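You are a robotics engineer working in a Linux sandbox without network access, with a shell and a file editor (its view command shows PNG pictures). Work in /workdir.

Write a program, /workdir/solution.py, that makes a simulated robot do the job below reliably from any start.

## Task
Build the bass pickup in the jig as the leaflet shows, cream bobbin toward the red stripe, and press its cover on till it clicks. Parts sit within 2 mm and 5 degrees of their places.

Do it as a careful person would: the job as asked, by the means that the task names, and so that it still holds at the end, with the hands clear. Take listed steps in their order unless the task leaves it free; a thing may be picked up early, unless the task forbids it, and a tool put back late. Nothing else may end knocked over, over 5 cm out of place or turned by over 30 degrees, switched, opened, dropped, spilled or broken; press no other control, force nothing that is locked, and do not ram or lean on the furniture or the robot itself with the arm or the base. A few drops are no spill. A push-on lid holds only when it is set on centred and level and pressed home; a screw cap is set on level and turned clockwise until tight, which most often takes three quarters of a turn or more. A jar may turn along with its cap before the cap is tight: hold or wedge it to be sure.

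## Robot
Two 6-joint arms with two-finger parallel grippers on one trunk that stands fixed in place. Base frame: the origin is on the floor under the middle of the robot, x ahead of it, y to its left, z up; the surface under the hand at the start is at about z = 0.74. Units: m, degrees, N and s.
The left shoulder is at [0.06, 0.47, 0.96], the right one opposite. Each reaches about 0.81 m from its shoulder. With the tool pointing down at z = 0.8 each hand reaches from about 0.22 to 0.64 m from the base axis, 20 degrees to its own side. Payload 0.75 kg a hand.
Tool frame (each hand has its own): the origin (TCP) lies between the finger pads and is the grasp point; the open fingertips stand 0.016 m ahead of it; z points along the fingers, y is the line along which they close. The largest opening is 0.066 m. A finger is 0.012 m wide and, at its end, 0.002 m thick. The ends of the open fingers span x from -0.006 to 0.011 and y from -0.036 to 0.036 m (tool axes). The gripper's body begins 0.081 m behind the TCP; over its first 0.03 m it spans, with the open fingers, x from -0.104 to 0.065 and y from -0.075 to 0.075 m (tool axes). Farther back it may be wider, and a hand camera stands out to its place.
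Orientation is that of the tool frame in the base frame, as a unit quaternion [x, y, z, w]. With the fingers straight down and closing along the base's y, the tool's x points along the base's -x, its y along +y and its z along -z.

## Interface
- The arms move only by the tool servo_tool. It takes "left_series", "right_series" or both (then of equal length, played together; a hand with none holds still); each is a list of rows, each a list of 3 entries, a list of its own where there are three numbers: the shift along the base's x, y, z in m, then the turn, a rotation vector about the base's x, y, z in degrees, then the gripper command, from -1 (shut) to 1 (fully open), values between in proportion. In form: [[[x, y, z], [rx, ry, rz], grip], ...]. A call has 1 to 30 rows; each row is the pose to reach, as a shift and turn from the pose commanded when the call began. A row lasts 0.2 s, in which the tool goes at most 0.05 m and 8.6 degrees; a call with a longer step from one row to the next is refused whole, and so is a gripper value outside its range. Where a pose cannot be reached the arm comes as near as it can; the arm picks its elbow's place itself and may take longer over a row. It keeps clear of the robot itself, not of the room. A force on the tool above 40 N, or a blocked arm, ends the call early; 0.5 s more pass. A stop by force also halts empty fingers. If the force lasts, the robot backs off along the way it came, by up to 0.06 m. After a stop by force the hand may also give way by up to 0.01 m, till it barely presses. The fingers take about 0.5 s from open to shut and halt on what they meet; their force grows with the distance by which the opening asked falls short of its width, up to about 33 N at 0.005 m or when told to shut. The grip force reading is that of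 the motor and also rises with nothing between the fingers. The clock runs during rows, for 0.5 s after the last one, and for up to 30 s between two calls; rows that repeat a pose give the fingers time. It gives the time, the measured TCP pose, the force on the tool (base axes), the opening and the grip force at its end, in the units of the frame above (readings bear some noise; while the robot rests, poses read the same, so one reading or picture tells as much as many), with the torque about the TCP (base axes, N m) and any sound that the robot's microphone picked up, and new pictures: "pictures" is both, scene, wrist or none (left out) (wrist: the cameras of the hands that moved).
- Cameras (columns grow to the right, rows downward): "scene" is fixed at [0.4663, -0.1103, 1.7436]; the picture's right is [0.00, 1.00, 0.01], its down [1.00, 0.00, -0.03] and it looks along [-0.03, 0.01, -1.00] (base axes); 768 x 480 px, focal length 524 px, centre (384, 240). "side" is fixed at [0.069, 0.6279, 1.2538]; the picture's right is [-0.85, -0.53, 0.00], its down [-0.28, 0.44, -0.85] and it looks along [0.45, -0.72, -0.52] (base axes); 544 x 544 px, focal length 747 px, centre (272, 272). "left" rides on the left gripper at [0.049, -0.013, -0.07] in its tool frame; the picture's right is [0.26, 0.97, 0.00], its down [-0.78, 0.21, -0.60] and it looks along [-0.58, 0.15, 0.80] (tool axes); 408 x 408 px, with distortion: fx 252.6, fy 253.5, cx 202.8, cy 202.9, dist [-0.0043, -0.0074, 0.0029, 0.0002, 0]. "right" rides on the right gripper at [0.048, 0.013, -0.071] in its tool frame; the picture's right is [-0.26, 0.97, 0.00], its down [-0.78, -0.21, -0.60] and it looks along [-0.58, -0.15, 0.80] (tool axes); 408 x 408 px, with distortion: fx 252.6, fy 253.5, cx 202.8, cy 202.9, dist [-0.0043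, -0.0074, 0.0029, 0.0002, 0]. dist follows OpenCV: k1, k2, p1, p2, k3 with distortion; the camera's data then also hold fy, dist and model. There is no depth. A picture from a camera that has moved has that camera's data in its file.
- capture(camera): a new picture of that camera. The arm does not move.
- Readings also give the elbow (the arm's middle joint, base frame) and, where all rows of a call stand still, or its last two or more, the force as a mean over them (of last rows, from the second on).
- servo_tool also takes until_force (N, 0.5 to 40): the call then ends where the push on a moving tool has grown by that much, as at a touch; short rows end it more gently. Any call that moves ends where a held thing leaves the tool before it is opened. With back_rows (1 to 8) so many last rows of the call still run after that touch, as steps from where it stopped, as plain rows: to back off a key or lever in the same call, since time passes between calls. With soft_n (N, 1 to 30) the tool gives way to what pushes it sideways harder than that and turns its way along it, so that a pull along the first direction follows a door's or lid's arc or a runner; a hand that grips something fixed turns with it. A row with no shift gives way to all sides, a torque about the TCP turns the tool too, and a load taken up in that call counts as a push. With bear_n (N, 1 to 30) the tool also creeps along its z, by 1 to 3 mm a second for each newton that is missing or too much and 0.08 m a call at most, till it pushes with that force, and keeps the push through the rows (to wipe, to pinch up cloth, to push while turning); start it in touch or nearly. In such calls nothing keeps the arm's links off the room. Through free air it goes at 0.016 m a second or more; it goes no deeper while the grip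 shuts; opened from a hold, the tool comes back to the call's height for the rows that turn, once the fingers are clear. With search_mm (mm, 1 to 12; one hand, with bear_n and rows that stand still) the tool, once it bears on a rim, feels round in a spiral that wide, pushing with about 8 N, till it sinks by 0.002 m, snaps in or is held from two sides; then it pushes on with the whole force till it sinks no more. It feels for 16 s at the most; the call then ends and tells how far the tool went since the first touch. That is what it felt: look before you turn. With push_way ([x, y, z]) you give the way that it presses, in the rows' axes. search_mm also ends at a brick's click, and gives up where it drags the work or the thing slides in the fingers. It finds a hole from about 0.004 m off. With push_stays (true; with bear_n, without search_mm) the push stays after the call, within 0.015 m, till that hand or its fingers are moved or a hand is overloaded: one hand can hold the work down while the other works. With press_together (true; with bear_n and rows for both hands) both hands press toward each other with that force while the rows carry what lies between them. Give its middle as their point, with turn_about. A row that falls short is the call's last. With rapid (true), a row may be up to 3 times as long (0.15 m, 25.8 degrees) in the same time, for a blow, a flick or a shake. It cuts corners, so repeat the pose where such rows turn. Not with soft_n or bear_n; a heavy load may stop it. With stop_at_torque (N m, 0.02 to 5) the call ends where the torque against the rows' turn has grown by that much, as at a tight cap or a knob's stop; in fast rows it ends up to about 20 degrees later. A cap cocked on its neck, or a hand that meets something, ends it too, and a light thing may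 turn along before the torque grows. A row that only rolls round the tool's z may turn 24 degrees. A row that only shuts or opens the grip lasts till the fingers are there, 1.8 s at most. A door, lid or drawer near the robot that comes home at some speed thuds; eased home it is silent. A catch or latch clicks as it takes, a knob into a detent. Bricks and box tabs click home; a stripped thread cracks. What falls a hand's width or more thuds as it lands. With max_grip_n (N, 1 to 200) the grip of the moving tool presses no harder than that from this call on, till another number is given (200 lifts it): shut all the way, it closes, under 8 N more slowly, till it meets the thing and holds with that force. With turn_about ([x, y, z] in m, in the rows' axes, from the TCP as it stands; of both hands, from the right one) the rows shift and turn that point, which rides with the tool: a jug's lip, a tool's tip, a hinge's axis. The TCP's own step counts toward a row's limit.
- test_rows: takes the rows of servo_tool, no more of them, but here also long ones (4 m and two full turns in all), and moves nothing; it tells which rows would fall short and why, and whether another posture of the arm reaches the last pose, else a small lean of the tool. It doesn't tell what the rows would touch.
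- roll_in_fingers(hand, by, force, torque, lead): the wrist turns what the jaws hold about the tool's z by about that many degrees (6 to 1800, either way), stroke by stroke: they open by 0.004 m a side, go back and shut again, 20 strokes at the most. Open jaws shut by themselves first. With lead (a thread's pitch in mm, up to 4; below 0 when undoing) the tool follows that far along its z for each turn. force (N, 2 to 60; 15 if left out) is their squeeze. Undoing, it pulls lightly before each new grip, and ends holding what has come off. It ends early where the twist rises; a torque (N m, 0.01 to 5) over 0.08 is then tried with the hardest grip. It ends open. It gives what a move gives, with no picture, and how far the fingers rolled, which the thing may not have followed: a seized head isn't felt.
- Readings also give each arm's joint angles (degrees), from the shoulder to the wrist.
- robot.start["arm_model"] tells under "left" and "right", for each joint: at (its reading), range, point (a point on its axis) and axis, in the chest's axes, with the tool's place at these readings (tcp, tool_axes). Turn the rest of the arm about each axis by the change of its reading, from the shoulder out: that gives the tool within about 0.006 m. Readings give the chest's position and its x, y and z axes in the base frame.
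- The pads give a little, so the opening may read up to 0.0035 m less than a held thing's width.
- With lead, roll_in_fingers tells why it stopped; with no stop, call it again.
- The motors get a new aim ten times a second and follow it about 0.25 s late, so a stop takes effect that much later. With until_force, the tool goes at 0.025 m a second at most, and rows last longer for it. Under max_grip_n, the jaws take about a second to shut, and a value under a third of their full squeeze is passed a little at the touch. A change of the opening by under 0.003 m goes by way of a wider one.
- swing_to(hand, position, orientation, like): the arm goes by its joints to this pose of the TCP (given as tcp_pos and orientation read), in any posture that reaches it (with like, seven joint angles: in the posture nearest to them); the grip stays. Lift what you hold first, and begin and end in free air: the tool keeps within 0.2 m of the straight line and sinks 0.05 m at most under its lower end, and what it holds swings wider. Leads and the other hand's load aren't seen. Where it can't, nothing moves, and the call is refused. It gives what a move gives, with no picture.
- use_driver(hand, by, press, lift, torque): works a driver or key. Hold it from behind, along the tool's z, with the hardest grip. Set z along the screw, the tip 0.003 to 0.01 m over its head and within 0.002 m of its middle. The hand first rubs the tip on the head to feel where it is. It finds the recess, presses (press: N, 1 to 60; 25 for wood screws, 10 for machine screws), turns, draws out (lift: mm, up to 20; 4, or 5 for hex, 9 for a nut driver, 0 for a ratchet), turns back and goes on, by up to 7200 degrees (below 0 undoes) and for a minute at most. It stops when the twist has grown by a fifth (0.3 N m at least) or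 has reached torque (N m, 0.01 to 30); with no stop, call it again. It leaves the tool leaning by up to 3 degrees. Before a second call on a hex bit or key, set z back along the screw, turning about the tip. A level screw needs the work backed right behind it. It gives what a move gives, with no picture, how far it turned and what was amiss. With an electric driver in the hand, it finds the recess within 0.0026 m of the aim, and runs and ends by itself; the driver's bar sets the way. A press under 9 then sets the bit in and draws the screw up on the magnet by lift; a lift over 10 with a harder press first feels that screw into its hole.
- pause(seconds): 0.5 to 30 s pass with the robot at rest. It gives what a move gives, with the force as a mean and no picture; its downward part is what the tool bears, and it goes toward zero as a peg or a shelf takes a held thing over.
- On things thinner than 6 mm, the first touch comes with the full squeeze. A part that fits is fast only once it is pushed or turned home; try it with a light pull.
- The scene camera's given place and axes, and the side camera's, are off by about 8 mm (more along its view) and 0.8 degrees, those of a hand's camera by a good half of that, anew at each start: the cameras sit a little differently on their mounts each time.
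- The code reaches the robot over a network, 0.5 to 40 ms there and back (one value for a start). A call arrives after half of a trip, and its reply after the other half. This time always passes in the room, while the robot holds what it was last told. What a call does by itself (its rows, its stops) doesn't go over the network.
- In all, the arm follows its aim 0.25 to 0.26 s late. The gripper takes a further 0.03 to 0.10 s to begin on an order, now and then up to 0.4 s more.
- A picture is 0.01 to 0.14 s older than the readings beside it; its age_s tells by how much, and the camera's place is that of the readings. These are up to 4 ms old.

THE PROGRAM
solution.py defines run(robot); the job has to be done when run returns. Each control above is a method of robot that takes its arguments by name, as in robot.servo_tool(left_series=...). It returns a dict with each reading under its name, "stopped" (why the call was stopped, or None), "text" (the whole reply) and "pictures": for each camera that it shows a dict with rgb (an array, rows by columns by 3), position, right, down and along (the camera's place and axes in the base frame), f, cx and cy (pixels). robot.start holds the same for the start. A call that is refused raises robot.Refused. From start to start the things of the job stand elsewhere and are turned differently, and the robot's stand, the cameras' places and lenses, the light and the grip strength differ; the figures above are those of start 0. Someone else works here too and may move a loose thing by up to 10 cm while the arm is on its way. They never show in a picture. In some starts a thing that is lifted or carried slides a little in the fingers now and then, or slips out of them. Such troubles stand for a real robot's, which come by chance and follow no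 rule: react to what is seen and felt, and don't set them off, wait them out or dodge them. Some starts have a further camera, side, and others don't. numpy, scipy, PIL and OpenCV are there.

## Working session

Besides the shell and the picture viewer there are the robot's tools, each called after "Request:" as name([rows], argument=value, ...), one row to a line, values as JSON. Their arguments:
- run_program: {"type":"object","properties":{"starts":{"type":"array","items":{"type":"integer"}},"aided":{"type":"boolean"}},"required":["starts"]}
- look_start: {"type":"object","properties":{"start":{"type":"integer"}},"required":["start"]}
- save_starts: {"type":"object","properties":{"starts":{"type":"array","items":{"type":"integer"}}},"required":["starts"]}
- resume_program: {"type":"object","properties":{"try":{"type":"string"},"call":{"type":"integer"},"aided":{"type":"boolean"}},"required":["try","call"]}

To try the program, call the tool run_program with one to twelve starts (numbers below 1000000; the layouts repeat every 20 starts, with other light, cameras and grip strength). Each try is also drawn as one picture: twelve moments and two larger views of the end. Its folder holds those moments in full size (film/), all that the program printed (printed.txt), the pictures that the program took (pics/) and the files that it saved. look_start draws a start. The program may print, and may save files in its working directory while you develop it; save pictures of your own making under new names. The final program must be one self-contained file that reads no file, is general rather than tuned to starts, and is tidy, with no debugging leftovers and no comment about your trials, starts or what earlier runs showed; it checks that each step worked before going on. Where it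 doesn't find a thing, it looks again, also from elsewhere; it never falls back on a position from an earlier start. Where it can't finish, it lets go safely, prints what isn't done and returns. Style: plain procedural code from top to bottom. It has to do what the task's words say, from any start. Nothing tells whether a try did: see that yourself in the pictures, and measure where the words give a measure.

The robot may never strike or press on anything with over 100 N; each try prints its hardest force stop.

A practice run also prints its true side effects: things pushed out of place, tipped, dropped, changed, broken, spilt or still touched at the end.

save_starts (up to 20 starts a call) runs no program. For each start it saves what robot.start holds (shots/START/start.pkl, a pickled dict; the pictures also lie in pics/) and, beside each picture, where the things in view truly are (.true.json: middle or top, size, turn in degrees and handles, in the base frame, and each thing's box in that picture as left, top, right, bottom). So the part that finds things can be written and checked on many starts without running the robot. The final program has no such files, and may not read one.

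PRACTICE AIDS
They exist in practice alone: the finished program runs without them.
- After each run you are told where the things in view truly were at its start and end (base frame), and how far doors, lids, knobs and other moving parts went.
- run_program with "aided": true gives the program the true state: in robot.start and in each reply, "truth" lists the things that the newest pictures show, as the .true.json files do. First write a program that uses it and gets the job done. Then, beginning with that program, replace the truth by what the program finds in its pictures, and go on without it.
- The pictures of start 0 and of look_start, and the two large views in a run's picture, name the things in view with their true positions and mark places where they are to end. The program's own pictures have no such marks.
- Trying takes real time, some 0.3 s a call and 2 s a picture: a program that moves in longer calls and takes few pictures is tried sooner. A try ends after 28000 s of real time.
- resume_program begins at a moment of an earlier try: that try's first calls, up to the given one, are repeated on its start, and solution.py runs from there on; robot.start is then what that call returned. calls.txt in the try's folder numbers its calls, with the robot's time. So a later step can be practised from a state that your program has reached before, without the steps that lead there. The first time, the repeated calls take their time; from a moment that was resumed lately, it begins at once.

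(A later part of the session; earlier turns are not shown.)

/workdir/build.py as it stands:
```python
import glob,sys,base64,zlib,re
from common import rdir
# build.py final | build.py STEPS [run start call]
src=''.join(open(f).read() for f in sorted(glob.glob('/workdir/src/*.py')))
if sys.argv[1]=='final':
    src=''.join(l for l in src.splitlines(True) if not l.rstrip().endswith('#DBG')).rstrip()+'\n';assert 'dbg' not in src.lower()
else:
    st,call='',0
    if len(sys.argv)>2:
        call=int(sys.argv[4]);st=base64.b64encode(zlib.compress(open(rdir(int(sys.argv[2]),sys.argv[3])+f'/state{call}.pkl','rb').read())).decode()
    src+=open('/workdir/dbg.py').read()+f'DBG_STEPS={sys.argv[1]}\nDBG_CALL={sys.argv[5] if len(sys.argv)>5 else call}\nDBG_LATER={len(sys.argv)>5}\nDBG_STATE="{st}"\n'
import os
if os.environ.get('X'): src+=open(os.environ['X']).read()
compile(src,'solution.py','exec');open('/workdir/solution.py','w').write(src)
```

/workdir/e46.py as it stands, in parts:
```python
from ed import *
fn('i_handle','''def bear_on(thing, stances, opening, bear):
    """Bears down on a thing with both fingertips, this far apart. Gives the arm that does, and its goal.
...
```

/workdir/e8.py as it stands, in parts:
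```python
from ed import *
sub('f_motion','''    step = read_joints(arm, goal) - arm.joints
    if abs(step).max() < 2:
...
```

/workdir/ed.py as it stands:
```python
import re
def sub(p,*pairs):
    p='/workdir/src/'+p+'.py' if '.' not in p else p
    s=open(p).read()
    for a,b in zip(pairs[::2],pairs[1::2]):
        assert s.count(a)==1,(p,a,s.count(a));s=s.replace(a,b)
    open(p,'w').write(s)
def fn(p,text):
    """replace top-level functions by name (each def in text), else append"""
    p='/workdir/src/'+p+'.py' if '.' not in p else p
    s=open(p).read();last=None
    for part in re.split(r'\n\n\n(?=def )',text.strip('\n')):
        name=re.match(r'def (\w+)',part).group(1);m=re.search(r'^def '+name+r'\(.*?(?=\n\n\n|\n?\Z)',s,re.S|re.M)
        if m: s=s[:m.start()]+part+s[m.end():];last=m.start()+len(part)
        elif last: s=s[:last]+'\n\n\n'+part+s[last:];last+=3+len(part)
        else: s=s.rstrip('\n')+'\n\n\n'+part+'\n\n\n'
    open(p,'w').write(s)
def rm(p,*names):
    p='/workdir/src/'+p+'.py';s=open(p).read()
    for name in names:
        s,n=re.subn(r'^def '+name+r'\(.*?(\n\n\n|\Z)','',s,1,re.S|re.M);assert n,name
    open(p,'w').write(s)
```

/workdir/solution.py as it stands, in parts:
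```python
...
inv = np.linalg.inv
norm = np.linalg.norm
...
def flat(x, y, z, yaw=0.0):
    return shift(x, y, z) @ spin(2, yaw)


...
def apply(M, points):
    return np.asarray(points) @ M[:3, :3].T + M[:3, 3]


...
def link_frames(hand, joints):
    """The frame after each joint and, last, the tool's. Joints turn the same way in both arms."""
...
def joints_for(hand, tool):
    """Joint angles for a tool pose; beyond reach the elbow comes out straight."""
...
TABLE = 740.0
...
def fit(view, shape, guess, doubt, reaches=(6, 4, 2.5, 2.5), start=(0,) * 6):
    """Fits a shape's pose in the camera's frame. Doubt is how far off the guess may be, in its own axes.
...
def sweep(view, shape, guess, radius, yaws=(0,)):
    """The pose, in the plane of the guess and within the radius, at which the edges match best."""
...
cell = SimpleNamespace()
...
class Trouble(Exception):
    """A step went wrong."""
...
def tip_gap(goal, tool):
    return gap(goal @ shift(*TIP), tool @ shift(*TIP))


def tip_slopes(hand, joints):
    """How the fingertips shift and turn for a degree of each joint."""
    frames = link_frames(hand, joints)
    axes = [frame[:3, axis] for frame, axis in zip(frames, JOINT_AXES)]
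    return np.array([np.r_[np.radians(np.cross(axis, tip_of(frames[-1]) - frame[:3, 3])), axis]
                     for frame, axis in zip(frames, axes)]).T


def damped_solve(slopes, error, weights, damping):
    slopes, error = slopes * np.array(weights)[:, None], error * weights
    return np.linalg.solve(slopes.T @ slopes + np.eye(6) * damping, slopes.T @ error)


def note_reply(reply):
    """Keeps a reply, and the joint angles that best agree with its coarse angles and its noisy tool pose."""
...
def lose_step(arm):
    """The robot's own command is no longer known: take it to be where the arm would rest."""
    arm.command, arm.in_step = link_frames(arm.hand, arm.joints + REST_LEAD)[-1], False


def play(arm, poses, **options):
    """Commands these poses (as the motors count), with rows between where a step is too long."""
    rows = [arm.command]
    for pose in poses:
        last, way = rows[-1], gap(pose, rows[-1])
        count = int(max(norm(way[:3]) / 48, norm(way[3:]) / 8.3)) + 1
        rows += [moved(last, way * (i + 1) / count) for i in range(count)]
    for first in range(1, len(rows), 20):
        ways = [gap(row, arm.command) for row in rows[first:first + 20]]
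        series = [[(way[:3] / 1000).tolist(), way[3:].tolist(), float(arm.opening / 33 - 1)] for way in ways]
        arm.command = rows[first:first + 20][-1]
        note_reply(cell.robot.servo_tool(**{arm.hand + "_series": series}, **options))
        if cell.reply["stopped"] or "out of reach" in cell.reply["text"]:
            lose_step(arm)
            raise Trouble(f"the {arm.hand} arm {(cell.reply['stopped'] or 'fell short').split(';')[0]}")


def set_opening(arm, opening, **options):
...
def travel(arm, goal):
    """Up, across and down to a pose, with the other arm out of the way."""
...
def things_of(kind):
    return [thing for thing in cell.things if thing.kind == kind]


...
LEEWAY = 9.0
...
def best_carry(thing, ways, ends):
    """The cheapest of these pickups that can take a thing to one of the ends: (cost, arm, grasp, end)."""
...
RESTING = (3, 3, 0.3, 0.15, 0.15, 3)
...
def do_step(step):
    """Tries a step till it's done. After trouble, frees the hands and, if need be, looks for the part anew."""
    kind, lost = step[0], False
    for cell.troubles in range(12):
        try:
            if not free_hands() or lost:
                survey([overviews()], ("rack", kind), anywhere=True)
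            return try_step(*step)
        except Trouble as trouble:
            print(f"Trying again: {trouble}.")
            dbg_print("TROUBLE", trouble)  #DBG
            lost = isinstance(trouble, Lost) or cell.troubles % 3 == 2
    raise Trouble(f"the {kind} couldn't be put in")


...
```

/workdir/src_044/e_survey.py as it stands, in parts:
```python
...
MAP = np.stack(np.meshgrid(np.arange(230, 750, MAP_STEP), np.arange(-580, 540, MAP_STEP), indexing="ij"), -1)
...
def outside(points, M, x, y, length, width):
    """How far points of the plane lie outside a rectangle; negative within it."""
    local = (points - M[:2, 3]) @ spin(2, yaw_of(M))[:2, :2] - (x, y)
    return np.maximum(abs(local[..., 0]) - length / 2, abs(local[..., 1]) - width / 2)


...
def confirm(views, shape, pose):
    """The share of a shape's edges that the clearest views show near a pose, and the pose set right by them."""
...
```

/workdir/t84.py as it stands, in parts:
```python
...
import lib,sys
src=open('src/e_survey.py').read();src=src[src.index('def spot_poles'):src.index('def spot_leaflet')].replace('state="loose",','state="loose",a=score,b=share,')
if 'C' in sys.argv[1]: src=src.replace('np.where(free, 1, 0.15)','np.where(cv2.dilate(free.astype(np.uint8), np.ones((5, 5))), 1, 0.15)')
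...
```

```bash
cd /workdir && grep -v "#[0-9]* survey\| own \|spotted\| st \[" runs/048_start148/log.txt | head -60 | cut -c1-150
```

```text
[1 t1868] TEXT None ['taken']
[1433 t1868] MARK gold pole
[1433 t1868] plan gold pole 0.6 right [  3.  -5.  29.   5.   9. -60.] [475. -55. 760.   0.   0. -15.] True
[1436 t1874] #1 locate gold pole 28/30 [ 6.22 -2.08 -0.   -0.   -0.    0.  ]
[1441 t1879] gripped 0.0 18.9 [-0.41  0.52  0.64  0.16  0.45  0.17]
[1444 t1882] TROUBLE the fingers didn't close on the gold pole as they should
[1453 t1894] survey Lgold18(449,-107,144):0.56
[1453 t1894] MARK gold pole
[1453 t1894] plan gold pole 3.6 right [-13.   0.  14. -59.   0. 170.] [340. -15. 751.  62.  62. -74.] True
[1456 t1901] #5 locate gold pole 31/42 [ 0.29  0.39  0.28 -0.   -0.   -2.91]
[1473 t1915] TROUBLE something is in the way of the gold pole
[1513 t1969] survey rack0(390,-310,8):0.86 Lgold18(449,-107,144):0.64
[1523 t1992] survey Lgold18(453,-74,90):0.53
[1523 t1992] MARK gold pole
[1523 t1992] plan gold pole 4.4 right [-13.   0.  14. -59.   0. 170.] [340. -15. 751.  62.  62. -74.] True
[1526 t2000] #21 locate gold pole 15/42 [ 3.44 -1.4   0.26  0.    0.    0.36]
[1526 t2000] TROUBLE the gold pole isn't where it was
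[1567 t2056] survey rack0(389,-311,7):0.84 gold18(452,-113,-0):0.64
[1577 t2081] survey Lgold18(454,-78,90):0.46
[1577 t2081] MARK gold pole
[1577 t2081] plan gold pole 3.9 right [-13.   0.  14. -59.   0. 170.] [340. -15. 751.  62.  62. -74.] True
[1580 t2090] #37 locate gold pole 15/42 [ 10.98  -1.03   2.35   0.58 -10.19  -0.5 ]
[1580 t2090] TROUBLE the gold pole isn't where it was
[1621 t2146] survey rack0(390,-310,8):0.82 gold12(347,187,-0):0.47
[1634 t2183] survey
[1634 t2183] TROUBLE no loose gold pole is in sight
[1673 t2239] survey rack0(390,-310,7):0.84 Lgold18(449,-107,144):0.55
[1682 t2258] survey Lgold18(450,-107,144):0.37
[1682 t2258] MARK gold pole
[1682 t2258] plan gold pole 6.4 right [13.  0. 14.  0. 38.  0.] [340. -15. 751.  62. -62.  74.] True
[1686 t2268] #68 locate gold pole 25/42 [ 1.4  -0.63  0.23 -0.   -0.   -0.16]
[1697 t2278] gripped 8.200000000000001 25.5 [-0.16 -0.19  0.22 -0.06  0.16  0.  ]
[1709 t2293] MARK gold pole
[1709 t2293] plan gold pole 0.9 right [  3.  -5.  29.   5.   9. -60.] [475. -55. 760.   0.   0. -15.] True
[1713 t2301] #69 locate gold pole 26/30 [ 2.02 -0.23 -0.   -0.   -0.    0.  ]
[1720 t2308] gripped 8.200000000000001 25.0 [-0.08  0.33  0.65 -0.03  0.36  0.01]
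[1723 t2310] #70 fresh gold pole 15/17 [-0.03 -0.13  0.   -0.   -0.    0.  ]
[1726 t2316]    slide [-0.04  0.03  0.16 -0.   -0.    0.  ]
[1726 t2316] #71 hold gold pole 13/18 [-0.04  0.03  0.16 -0.   -0.    0.  ]
[1726 t2316] #72 track 119/220 [ 0.17 -0.23 -0.17  0.16  0.04  0.12]
[1730 t2318]    slide [ 0.02  0.04 -0.07 -0.    0.    0.  ]
[1730 t2318] #73 hold gold pole 12/18 [ 0.02  0.04 -0.07 -0.    0.    0.  ]
[1730 t2318] #74 track 131/217 [ 0.28 -0.36  0.08  0.21  0.05  0.14]
[1757 t2339] peck 19 11.8 -2.7 [ 0.9   1.05 -9.06  0.33 -0.4   0.07]
[1763 t2345] #75 track 282/393 [-0.04  0.28  0.24  0.32  0.03 -0.19]
[1763 t2345] #76 seated gold pole 30/30 [-0.04  0.    0.77  0.   -0.   -0.  ]
[1763 t2345] result 0.035356029546960537 0.7666321073378582 False
[1763 t2345] MARK cover
[1763 t2345] plan cover 0.6 right [ 5.  0. 25.  0.  7.  0.] [486. -88. 760.  -0.   0. -90.] True
[1767 t2354] #77 locate cover 184/184 [-0.47  0.15 -0.26 -0.01  0.03  0.09]
[1781 t2366] gripped 48.300000000000004 22.4 [ 0.19 -1.31  1.18 -0.25  0.11  0.24]
[1784 t2368] #78 fresh cover 149/160 [ 0.21 -0.02 -0.46 -0.11 -0.17 -0.01]
[1789 t2381]    slide [-0.02  0.04  0.3   0.45  0.12 -0.06]
[1789 t2381] #79 hold cover 146/160 [-0.02  0.04  0.3   0.45  0.12 -0.06]
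[1789 t2381] #80 track 27/27 [-0.36  0.02 -0.    0.    0.    0.02]
[1796 t2386]    slide [ 0.01  0.01 -0.06  0.13 -0.02 -0.04]
[1796 t2386] #81 hold cover 145/160 [ 0.01  0.01 -0.06  0.13 -0.02 -0.04]
[1796 t2386] #82 track 21/25 [-0.04 -0.23 -0.03  0.01  0.01  0.03]
[1810 t2397] peck 18.5 6.3 -0.2 [ 0.84  0.   -6.04 -0.05 -0.06 -0.  ]
[1816 t2402] #83 track 113/142 [-0.25  0.11 -0.14  0.08 -0.   -0.13]
```

```bash
cd /workdir && python - <<'E'
from ed import *
sub('j_main','for cell.troubles in range(12):','for cell.troubles in range(16):')
E
python build.py final && wc solution.py && awk 'length>130{print FILENAME": "FNR": "length}' solution.py; python -m pyflakes solution.py 2>&1 | head; grep -n -i "open(\|pickle\|truth\|trial\|start [0-9]\|run [0-9]\|layout\|debug\|TODO" solution.py; sed -n 1,75p solution.py; sed -n '/the things.* shapes\|^JIG_TOP/,/^# ---.*fitting/p' solution.py | head -185
```

```text
 1746 11401 84041 solution.py
solution.py: 817: 134
solution.py: 966: 131
solution.py: 1067: 134
solution.py: 1571: 134
python3.13: No module named pyflakes
"""Builds the bass pickup in its jig and presses the cover on.

The hand cameras find the things and measure them, by fitting edge models. The same models calibrate
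the arms, whose readings are off by some degrees. Lengths are in mm and angles in degrees, except at
the robot's interface. A pose is a 4 x 4 matrix; a thing's origin is the middle of its underside.
"""
from types import SimpleNamespace

import cv2
import numpy as np
from scipy.optimize import least_squares, linprog
from scipy.spatial.transform import Rotation

inv = np.linalg.inv
norm = np.linalg.norm


# ---------------------------------------------------------------- poses

def shift(x=0.0, y=0.0, z=0.0):
    M = np.eye(4)
    M[:3, 3] = x, y, z
    return M


def spin(axis, angle):
    """Turn about the x (0), y (1) or z (2) axis."""
    M = np.eye(4)
    a, b = (axis + 1) % 3, (axis + 2) % 3
    M[a, a] = M[b, b] = np.cos(np.radians(angle))
    M[b, a] = np.sin(np.radians(angle))
    M[a, b] = -M[b, a]
    return M


def flat(x, y, z, yaw=0.0):
    return shift(x, y, z) @ spin(2, yaw)


def yaw_of(M):
    return np.degrees(np.arctan2(M[1, 0], M[0, 0]))


def tilt_of(M):
    return np.degrees(np.arccos(np.clip(M[2, 2], -1, 1)))


def from_six(six):
    M = shift(*six[:3])
    M[:3, :3] = cv2.Rodrigues(np.radians(np.asarray(six[3:6], float)))[0]
    return M


def to_six(M):
    return np.r_[M[:3, 3], Rotation.from_matrix(M[:3, :3]).as_rotvec(degrees=True)]


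def gap(goal, now):
    """Shift and turn, in base axes, that lead from one pose to another."""
    return np.r_[goal[:3, 3] - now[:3, 3], to_six(goal @ inv(now))[3:]]


def moved(M, six):
    """The pose shifted, and turned about its own origin, in base axes."""
    return shift(*M[:3, 3]) @ from_six(six) @ shift(*-M[:3, 3]) @ M


def apply(M, points):
    return np.asarray(points) @ M[:3, :3].T + M[:3, 3]


# ---------------------------------------------------------------- the arms' geometry

SIDE = {"right": 1, "left": -1}
UPPER_ARM, ELBOW_BEND, FOREARM, HAND = 305.85, 11.227, 300.0, 199.7
JIG_TOP = 18.0
RAIL_TOP = 14.0
POLE_PITCH = 16.85
HOLDER_PITCH = 32.0
LEAFLET_WIDTH = 426.0

# An edge sample holds its place, its direction (inside to the left), its tone (weights of red, green
# and blue by which the inside exceeds the outside), the slopes of view at which it shows, and how
# far rounding and gleam may displace it.
ALWAYS, FACING, AVERTED = (-np.inf, np.inf), (0, np.inf), (-np.inf, 0)
LIGHT, DARK, RED, WHITE, GREEN = (0, 1, 0), (-0.3, -0.7, 0), (0.7, -1, 0), (-0.3, 0, 1), (-1, 0.8, 0)
CREAM, BLACK, FERRITE, COPPER = (0, 0.7, 0.3), (-1, -0.1, 0.9), (-0.3, -0.8, 0.9), (1, -0.3, -0.7)
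SILVER, GOLD, WARM, ANY_TONE = (-1, 0, 1.05), (-0.7, 1.5, -0.7), (1, 0, -1), (0, 0, 0)


def line(start, end, tone, when=ALWAYS, pitch=3.0, trim=1.0):
    way = np.subtract(end, start)
    length = norm(way)
    steps = np.linspace(trim, length - trim, max(2, int(length / pitch)))[:, None]
    return np.c_[start + steps * way / length, np.tile([*way / length, *tone, *when, 0.1], (len(steps), 1))]


def oblong(x, y, z, length, width, tone, when=ALWAYS, pitch=3.0, trim=1.0):
    """Four lines: the -x end, the -y side, the +x end and the +y side."""
    corners = [(x + a * length / 2, y + b * width / 2, z) for a, b in ((-1, -1), (1, -1), (1, 1), (-1, 1))]
    return [line(corners[i - 1], corners[i], tone, when, pitch, trim) for i in range(4)]


def arc(x, y, z, diameter, tone, count=12, start=0, end=360, when=ALWAYS):
    a = np.radians(start + (np.arange(count) + 0.5) / count * (end - start))
    return np.c_[x + np.cos(a) * diameter / 2, y + np.sin(a) * diameter / 2, z + 0 * a,
                 -np.sin(a), np.cos(a), 0 * a, np.tile([*tone, *when, 0.1], (count, 1))]


def block_edges(x, y, low, high, length, width, tone, pitch=3.0, trim=1.0):
    """The outline of a block against what lies under it."""
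    return (oblong(x, y, high, length, width, tone, AVERTED, pitch, trim)
            + oblong(x, y, low, length, width, tone, FACING, pitch, trim))


def jig_edges():
    edges = oblong(0, 0, 17, 168.3, 88.7, LIGHT, pitch=5, trim=4)[:3]
    edges += oblong(0, 40.05, JIG_TOP, 99.9, 9, RED, trim=2)[:3]
    edges += [line((x, 44.35, 17), (x - 34, 44.35, 17), LIGHT, pitch=5, trim=4) for x in (84, -50)]
    for end in (-1, 1):
        edges += block_edges(55.2 * end, 0, JIG_TOP, 21.8, 5.25, 39.7, WHITE, trim=1.8)
        for y in (-28.7, 28.7):
            edges += block_edges(39.9 * end, y, JIG_TOP, 21.8, 19.8, 5.3, WHITE, trim=1.8)
    return edges


def holder_edges():
    holes = [arc(HOLDER_PITCH * i, y, 12, 10.6, DARK, 10) for i in range(-2, 3) for y in (-18, 18)]
    return oblong(0, 0, 12, 166, 72, LIGHT, pitch=5, trim=3) + holes


def rack_edges():
    return oblong(0, 0, 6, 180, 80, LIGHT) + oblong(0, 30, 14, 180, 8, LIGHT) + oblong(0, -30, 14, 180, 8, LIGHT)


def plate_edges():
    edges = oblong(0, 0, 0, 102.1, 49.15, GREEN, FACING) + oblong(0, 0, 1.8, 102.1, 49.15, GREEN, AVERTED)[1::2]
    edges += oblong(0, 0, 1.8, 102.1, 49.15, GREEN, (-0.33, 0))[::2] + oblong(0, 0, 7.9, 97.2, 44, GREEN, (-9, -0.45))[::2]
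    comb = [(39.8, 20.7), (44.5, 20.7), (44.5, 15.9), (39.8, 15.9), (39.8, 6.33), (44.5, 6.33)]
    comb += [(x, -y) for x, y in comb[::-1]]
    for end in (-1, 1):
        corners = [(end * x, end * y, 7.9) for x, y in comb]
        edges += [line(a, b, LIGHT, pitch=2.5, trim=1.3) for a, b in zip(corners, corners[1:])]
    return edges


def bobbin_edges(width, tone, hole_tone):
    edges = oblong(0, 0, 12.5, 95, width, tone, trim=6)
    edges += [arc(POLE_PITCH * i, 0, 12.5, 9.95, hole_tone) for i in range(-2, 3)]
    edges += [arc(x, 0, 12.5, 3.5, hole_tone, 6) for x in (-43.1, 43.1)]
    for i, (a, b) in enumerate(((1, 1), (-1, 1), (-1, -1), (1, -1))):
        edges.append(arc(41.5 * a, b * (width / 2 - 6), 12.5, 12, tone, 4, 90 * i, 90 * i + 90))
    return edges


def strip_edges(length, width, height, tone):
    """A side that faces the camera may be lit or shaded, so its lower edge is the less sure."""
    edges = (block_edges(0, 0, 0, height, length, width, tone, 2)[1::2]
             + block_edges(0, 0, 0, height, length, width, tone, width / 5.5)[::2])
    for side in edges[2:4]:
        side[:, 11] = 0.6
    return edges


def coil_edges(flange_tone):
    """A bobbin that lies on its side."""
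    return (oblong(0, 0, 21, 84, 8.5, COPPER)[1::2] + oblong(0, 0, 16, 92, 8.5, COPPER, pitch=1.5)[::2]
            + oblong(0, 0, 21.4, 86, 12.5, flange_tone)[1::2])


def gleam_edges(width, tone):
    """The bright band along a lying pole, whose flanks mirror the table."""
    return oblong(0, 0, 6.4, 22.5, width, tone, pitch=1.5)[1::2] + oblong(0, 0, 9, 22.5, width, tone, pitch=1)[::2]


def cover_edges():
    return oblong(0, 0, 20, 101.5, 48.5, (-0.5, 0, 1)) + oblong(0, 0, 20, 92.5, 39.7, (0.3, 0, -1))


def make_shape(size, edges, patches, solids=None, grip_height=0.0, is_round=False):
    """Patches are (colour, x, y, length, width, rim) as seen from above; solids are (x, y, length, width, height)."""
    edges = np.vstack(edges)
    edges[:, 11] += 0.4 * is_round
    return SimpleNamespace(size=np.array(size, float), edges=edges, patches=patches, round=is_round,
                           solids=solids or [(0, 0, *size)], grip_height=grip_height)


SHAPES = {
    "jig": make_shape((170, 90, JIG_TOP), jig_edges(), [("wood", 0, 0, 168, 88, 0), ("red", 0, 41, 100, 9, 0)],
                      [(0, 0, 170, 90, JIG_TOP), (-55, 0, 5, 40, 21.8), (55, 0, 5, 40, 21.8)]
                      + [(x, y, 20, 5, 21.8) for x in (-40, 40) for y in (-28.7, 28.7)]),
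    "holder": make_shape((166, 72, 12), holder_edges(), [("wood", 0, 0, 166, 72, 0)]),
    "rack": make_shape((180, 80, 10), rack_edges(), [("shaded wood", 0, 0, 178, 78, 0)],
                       [(0, 0, 180, 80, 6), (0, 30, 180, 8, 14), (0, -30, 180, 8, 14)]),
    "base plate": make_shape((102, 49, 7.9), plate_edges(), [("green", 0, 0, 102, 49, 0)],
                             [(0, 0, 102, 49, 1.8), (-46.6, 0, 4.2, 44, 7.9), (46.6, 0, 4.2, 44, 7.9)]
                             + [(x, y, 8.8, 9.6, 7.9) for x in (-44.2, 44.2) for y in (-11.1, 11.1)]),
    "ferrite bar": make_shape((88, 12, 6), strip_edges(87.5, 11.7, 6, FERRITE), [("grey", 0, 0, 88, 12, 0)]),
    "spacer": make_shape((88, 3.8, 6), strip_edges(87.3, 3.15, 6, WHITE), [("white", 0, 0, 88, 4, 0)]),
    "cream bobbin": make_shape((96, 21.5, 12.5), bobbin_edges(21.3, CREAM, DARK),
                               [("cream", 0, 0, 94, 21, 0)], grip_height=9.0),
    "black bobbin": make_shape((96, 21.5, 12.5), bobbin_edges(21.45, BLACK, (0.5, -0.5, -1)),
                               [("grey", 0, 0, 94, 21, 0)], grip_height=5.0),
    "cover": make_shape((102, 49, 20), cover_edges(), [("metal", 0, 0, 102, 49, 5)], grip_height=9.0),
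    "silver pole": make_shape((9.4, 9.4, 23), [arc(0, 0, 23.1, 8.7, SILVER, 30)], [], grip_height=13.0,
                              is_round=True),
    "gold pole": make_shape((9.4, 9.4, 23), [arc(0, 0, 23.1, 8.7, GOLD, 30)], [], grip_height=13.0,
                            is_round=True),
}

# The parts that can come to rest on their sides.
LYING = {
    "ferrite bar": make_shape((88, 6, 12), strip_edges(87.5, 5.7, 12, FERRITE), [("grey", 0, 0, 88, 7, 0)], grip_height=4.5),
    "spacer": make_shape((88, 6, 3.8), strip_edges(87.3, 5.35, 3.8, WHITE), [("white", 0, 0, 88, 6, 0)]),
    "cream bobbin": make_shape((96, 12.5, 21.5), coil_edges(CREAM), [("copper", 0, 0, 88, 8, 0)], grip_height=12.0),
    "black bobbin": make_shape((96, 12.5, 21.5), coil_edges(BLACK), [("copper", 0, 0, 88, 8, 0)], grip_height=12.0),
    "silver pole": make_shape((23.5, 9.5, 9.5), gleam_edges(5.45, (-0.7, 0.5, 0.5)), [], grip_height=0.3),
    "gold pole": make_shape((23.5, 9.5, 9.5), gleam_edges(6.0, GOLD), [], grip_height=0.3),
}
POLE_RINGS = make_shape((9.5, 9.5, 23.5), [arc(0, 0, 23.5, 7.7, ANY_TONE, 30), arc(0, 0, 22.7, 9.4, ANY_TONE, 18)], [])

# Against the other parts, other edges stand out than against the table.
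SHAPES_IN_JIG = {
    **SHAPES,
    "silver pole": make_shape((9.5, 9.5, 23.5), [arc(0, 0, 22.6, 9, LIGHT, 30)], [], is_round=True),
    "gold pole": make_shape((9.5, 9.5, 23.5), [arc(0, 0, 23.3, 9, WARM, 30, when=AVERTED),
                                               arc(0, 0, 19, 9.7, WARM, 30, when=FACING)], [], is_round=True),
    "ferrite bar": make_shape((88, 12, 6), oblong(0, 0, 6, 87.5, 11.3, (0.8, -1.3, 1), pitch=2), []),
    "black bobbin": make_shape((96, 21.5, 12.5), bobbin_edges(21.45, ANY_TONE, (0.5, -0.5, -1)), []),
}


def finger_shape(opening):
    edges = []
    for side in (1, -1):
        outline = [(x, side * (opening / 2 + y), z) for x, y, z in (
            (15.7, 17.5, -20), (8.45, 2, 15.9), (8.45, 0.05, 15.9), (-1.4, 0.05, 15.9), (-18.2, 4.73, -30))][::side]
        edges += [line(a, b, DARK, pitch=2, trim=0.7) for a, b in zip(outline, outline[1:])]
    return make_shape((0, 0, 0), edges, [])


def finger_hulls(opening):
    """Corners, in the tool's frame, of the four convex bodies that make up the fingers."""
    blade = [(8.5, 0, 16), (8.5, 2, 16), (-1.4, 0, 16), (-1.4, 2, 16), (21, 6, -45), (21, 28.5, -45),
             (-36, 9.5, -78), (-36, 42, -78)]
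    root = [(x, y, z) for x, z in ((24, -43), (31.5, -50), (35, -64), (-20, -64)) for y in (6.5, 36)]
    return [(np.array(body) + (0, opening / 2, 0)) * (1, side, 1) for body in (blade, root) for side in (1, -1)]


def box_corners(x, y, length, width, height):
    return np.array([(x + a * length, y + b * width, z) for a in (-0.5, 0.5) for b in (-0.5, 0.5) for z in (0, height)])


# ---------------------------------------------------------------- fitting edge models to pictures
```

```bash
cd /workdir && grep -l Traceback runs/0[34]*/log.txt; awk 'length>125{print FNR": "$0}' solution.py
```

```text
530:             share, pose = confirm(views, shape, flat(*MAP[index], TABLE + floor, yaws[scores[:, index[0], index[1]].argmax()]))
546:             share, pose = confirm(views, shape, flat(*MAP[index], TABLE + floor, yaws[scores[:, index[0], index[1]].argmax()]))
653:         arm.joints = coarse + damped_solve(tip_slopes(hand, coarse), tip_gap(read, link_frames(hand, coarse)[-1]), np.ones(6), 5)
817:     """How far aside the fingertips, or the ends of what they hold, would end if the shoulder alone took them to the goal's height."""
966:             thing.score -= 0.1 * sum(shape is thing.shape and norm(place - thing.pose[:3, 3]) < 12 for shape, place in cell.misses)
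968:             alone = all(outside(thing.pose[:2, 3], other.pose, 0, 0, *other.shape.size[:2]) > (9 if other.state == "loose" else 4)
1067:             travel(arm, max(poses, key=lambda tool: norm((joints_for(arm.hand, tool) - used) * (1, 2, 1, 1, 1.5, 0.4), axis=1).min()))
1120:     beside = np.maximum(body[:, 2] - TABLE - 70, np.minimum(body[:, 1] - cell.sides[0], cell.sides[1] + 120 - body[:, 1]) + 30)
1315:     return max(matches if thing.kind in ("spacer", "ferrite bar", "base plate") else matches[1:], key=lambda match: match.share)
1333:     match = max((fit(view, whole, start, RESTING, (4, 3, 2, 2)) for start in (guess, sweep(view, whole, guess, 3))), key=merit)
1571:     return apply(pose, np.array([(x * length, y * width, 0) for x in np.linspace(-0.5, 0.5, 35) for y in np.linspace(-0.5, 0.5, 13)]))
1609:             place = best_carry(arm.held, [(0, arm, SimpleNamespace(pose=inv(arm.hold), opening=arm.span + LEEWAY))], places)[3]
```

```bash
cd /workdir && cat > e48.py <<'E'
from ed import *
p='src/e_survey.py';s=open(p).read()
a='''            share, pose = confirm(views, shape, flat(*MAP[index], TABLE + floor, yaws[scores[:, index[0], index[1]].argmax()]))
'''
assert s.count(a)==2
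s=s.replace(a,'''            yaw = yaws[scores[:, index[0], index[1]].argmax()]
            share, pose = confirm(views, shape, flat(*MAP[index], TABLE + floor, yaw))
''');open(p,'w').write(s)
sub('f_motion','''        arm.joints = coarse + damped_solve(tip_slopes(hand, coarse), tip_gap(read, link_frames(hand, coarse)[-1]), np.ones(6), 5)
''','''        error = tip_gap(read, link_frames(hand, coarse)[-1])
        arm.joints = coarse + damped_solve(tip_slopes(hand, coarse), error, np.ones(6), 5)
''','''"""How far aside the fingertips, or the ends of what they hold, would end if the shoulder alone took them to the goal's height."""''',
'''"""How far aside the fingertips, or the ends of their load, would be if the shoulder alone lowered them to the goal."""''',
'''        note_reply(cell.robot.servo_tool(**{arm.hand + "_series": series}, **options))
''','''        try:
            note_reply(cell.robot.servo_tool(**{arm.hand + "_series": series}, **options))
        except cell.robot.Refused as refusal:
            lose_step(arm)
            raise Trouble(f"a move of the {arm.hand} arm was refused") from refusal
''')
sub('g_look','''            thing.score -= 0.1 * sum(shape is thing.shape and norm(place - thing.pose[:3, 3]) < 12 for shape, place in cell.misses)
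''','''            thing.score -= 0.1 * sum(shape is thing.shape and norm(place - thing.pose[:3, 3]) < 12
                                     for shape, place in cell.misses)
''','''            alone = all(outside(thing.pose[:2, 3], other.pose, 0, 0, *other.shape.size[:2]) > (9 if other.state == "loose" else 4)
                        for other in things_of(kind))
''','''            alone = all(outside(thing.pose[:2, 3], other.pose, 0, 0, *other.shape.size[:2])
                        > (9 if other.state == "loose" else 4) for other in things_of(kind))
''','''            travel(arm, max(poses, key=lambda tool: norm((joints_for(arm.hand, tool) - used) * (1, 2, 1, 1, 1.5, 0.4), axis=1).min()))
''','''            novelty = [norm((joints_for(arm.hand, tool) - used) * (1, 2, 1, 1, 1.5, 0.4), axis=1).min() for tool in poses]
            travel(arm, poses[np.argmax(novelty)])
''')
sub('h_plan','''    beside = np.maximum(body[:, 2] - TABLE - 70, np.minimum(body[:, 1] - cell.sides[0], cell.sides[1] + 120 - body[:, 1]) + 30)
''','''    within_sides = np.minimum(body[:, 1] - cell.sides[0], cell.sides[1] + 120 - body[:, 1]) + 30
    beside = np.maximum(body[:, 2] - TABLE - 70, within_sides)
''')
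sub('i_handle','''    return max(matches if thing.kind in ("spacer", "ferrite bar", "base plate") else matches[1:], key=lambda match: match.share)
''','''    spans_rack = thing.kind in ("spacer", "ferrite bar", "base plate")
    return max(matches if spans_rack else matches[1:], key=lambda match: match.share)
''','''    match = max((fit(view, whole, start, RESTING, (4, 3, 2, 2)) for start in (guess, sweep(view, whole, guess, 3))), key=merit)
''','''    starts = guess, sweep(view, whole, guess, 3)
    match = max((fit(view, whole, start, RESTING, (4, 3, 2, 2)) for start in starts), key=merit)
''','''    return apply(pose, np.array([(x * length, y * width, 0) for x in np.linspace(-0.5, 0.5, 35) for y in np.linspace(-0.5, 0.5, 13)]))
''','''    return apply(pose, [(x * length, y * width, 0) for x in np.linspace(-0.5, 0.5, 35) for y in np.linspace(-0.5, 0.5, 13)])
''')
sub('j_main','''            place = best_carry(arm.held, [(0, arm, SimpleNamespace(pose=inv(arm.hold), opening=arm.span + LEEWAY))], places)[3]
''','''            grasp = SimpleNamespace(pose=inv(arm.hold), opening=arm.span + LEEWAY)
            place = best_carry(arm.held, [(0, arm, grasp)], places)[3]
''')
E
python e48.py && python build.py final && cp solution.py final_049.py && cp -r src src_049 && python - <<'E'
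import ast,builtins,symtable
src=open('/workdir/solution.py').read();t=ast.parse(src)
import solution
names={n.id for n in ast.walk(t) if isinstance(n,ast.Name) and isinstance(n.ctx,ast.Load)}
print('unused',[k for k in vars(solution) if not k.startswith('__') and k not in names])
def walk(s):
    for y in s.get_symbols():
        if y.is_global() and y.is_referenced() and y.get_name() not in vars(solution) and not hasattr(builtins,y.get_name()): print('undefined',s.get_name(),y.get_name())
    for c in s.get_children(): walk(c)
walk(symtable.symtable(src,'s','exec'))
E
```

```text
unused ['run']
undefined top x
undefined top y
undefined top z
undefined top across
undefined top back
undefined top i
```

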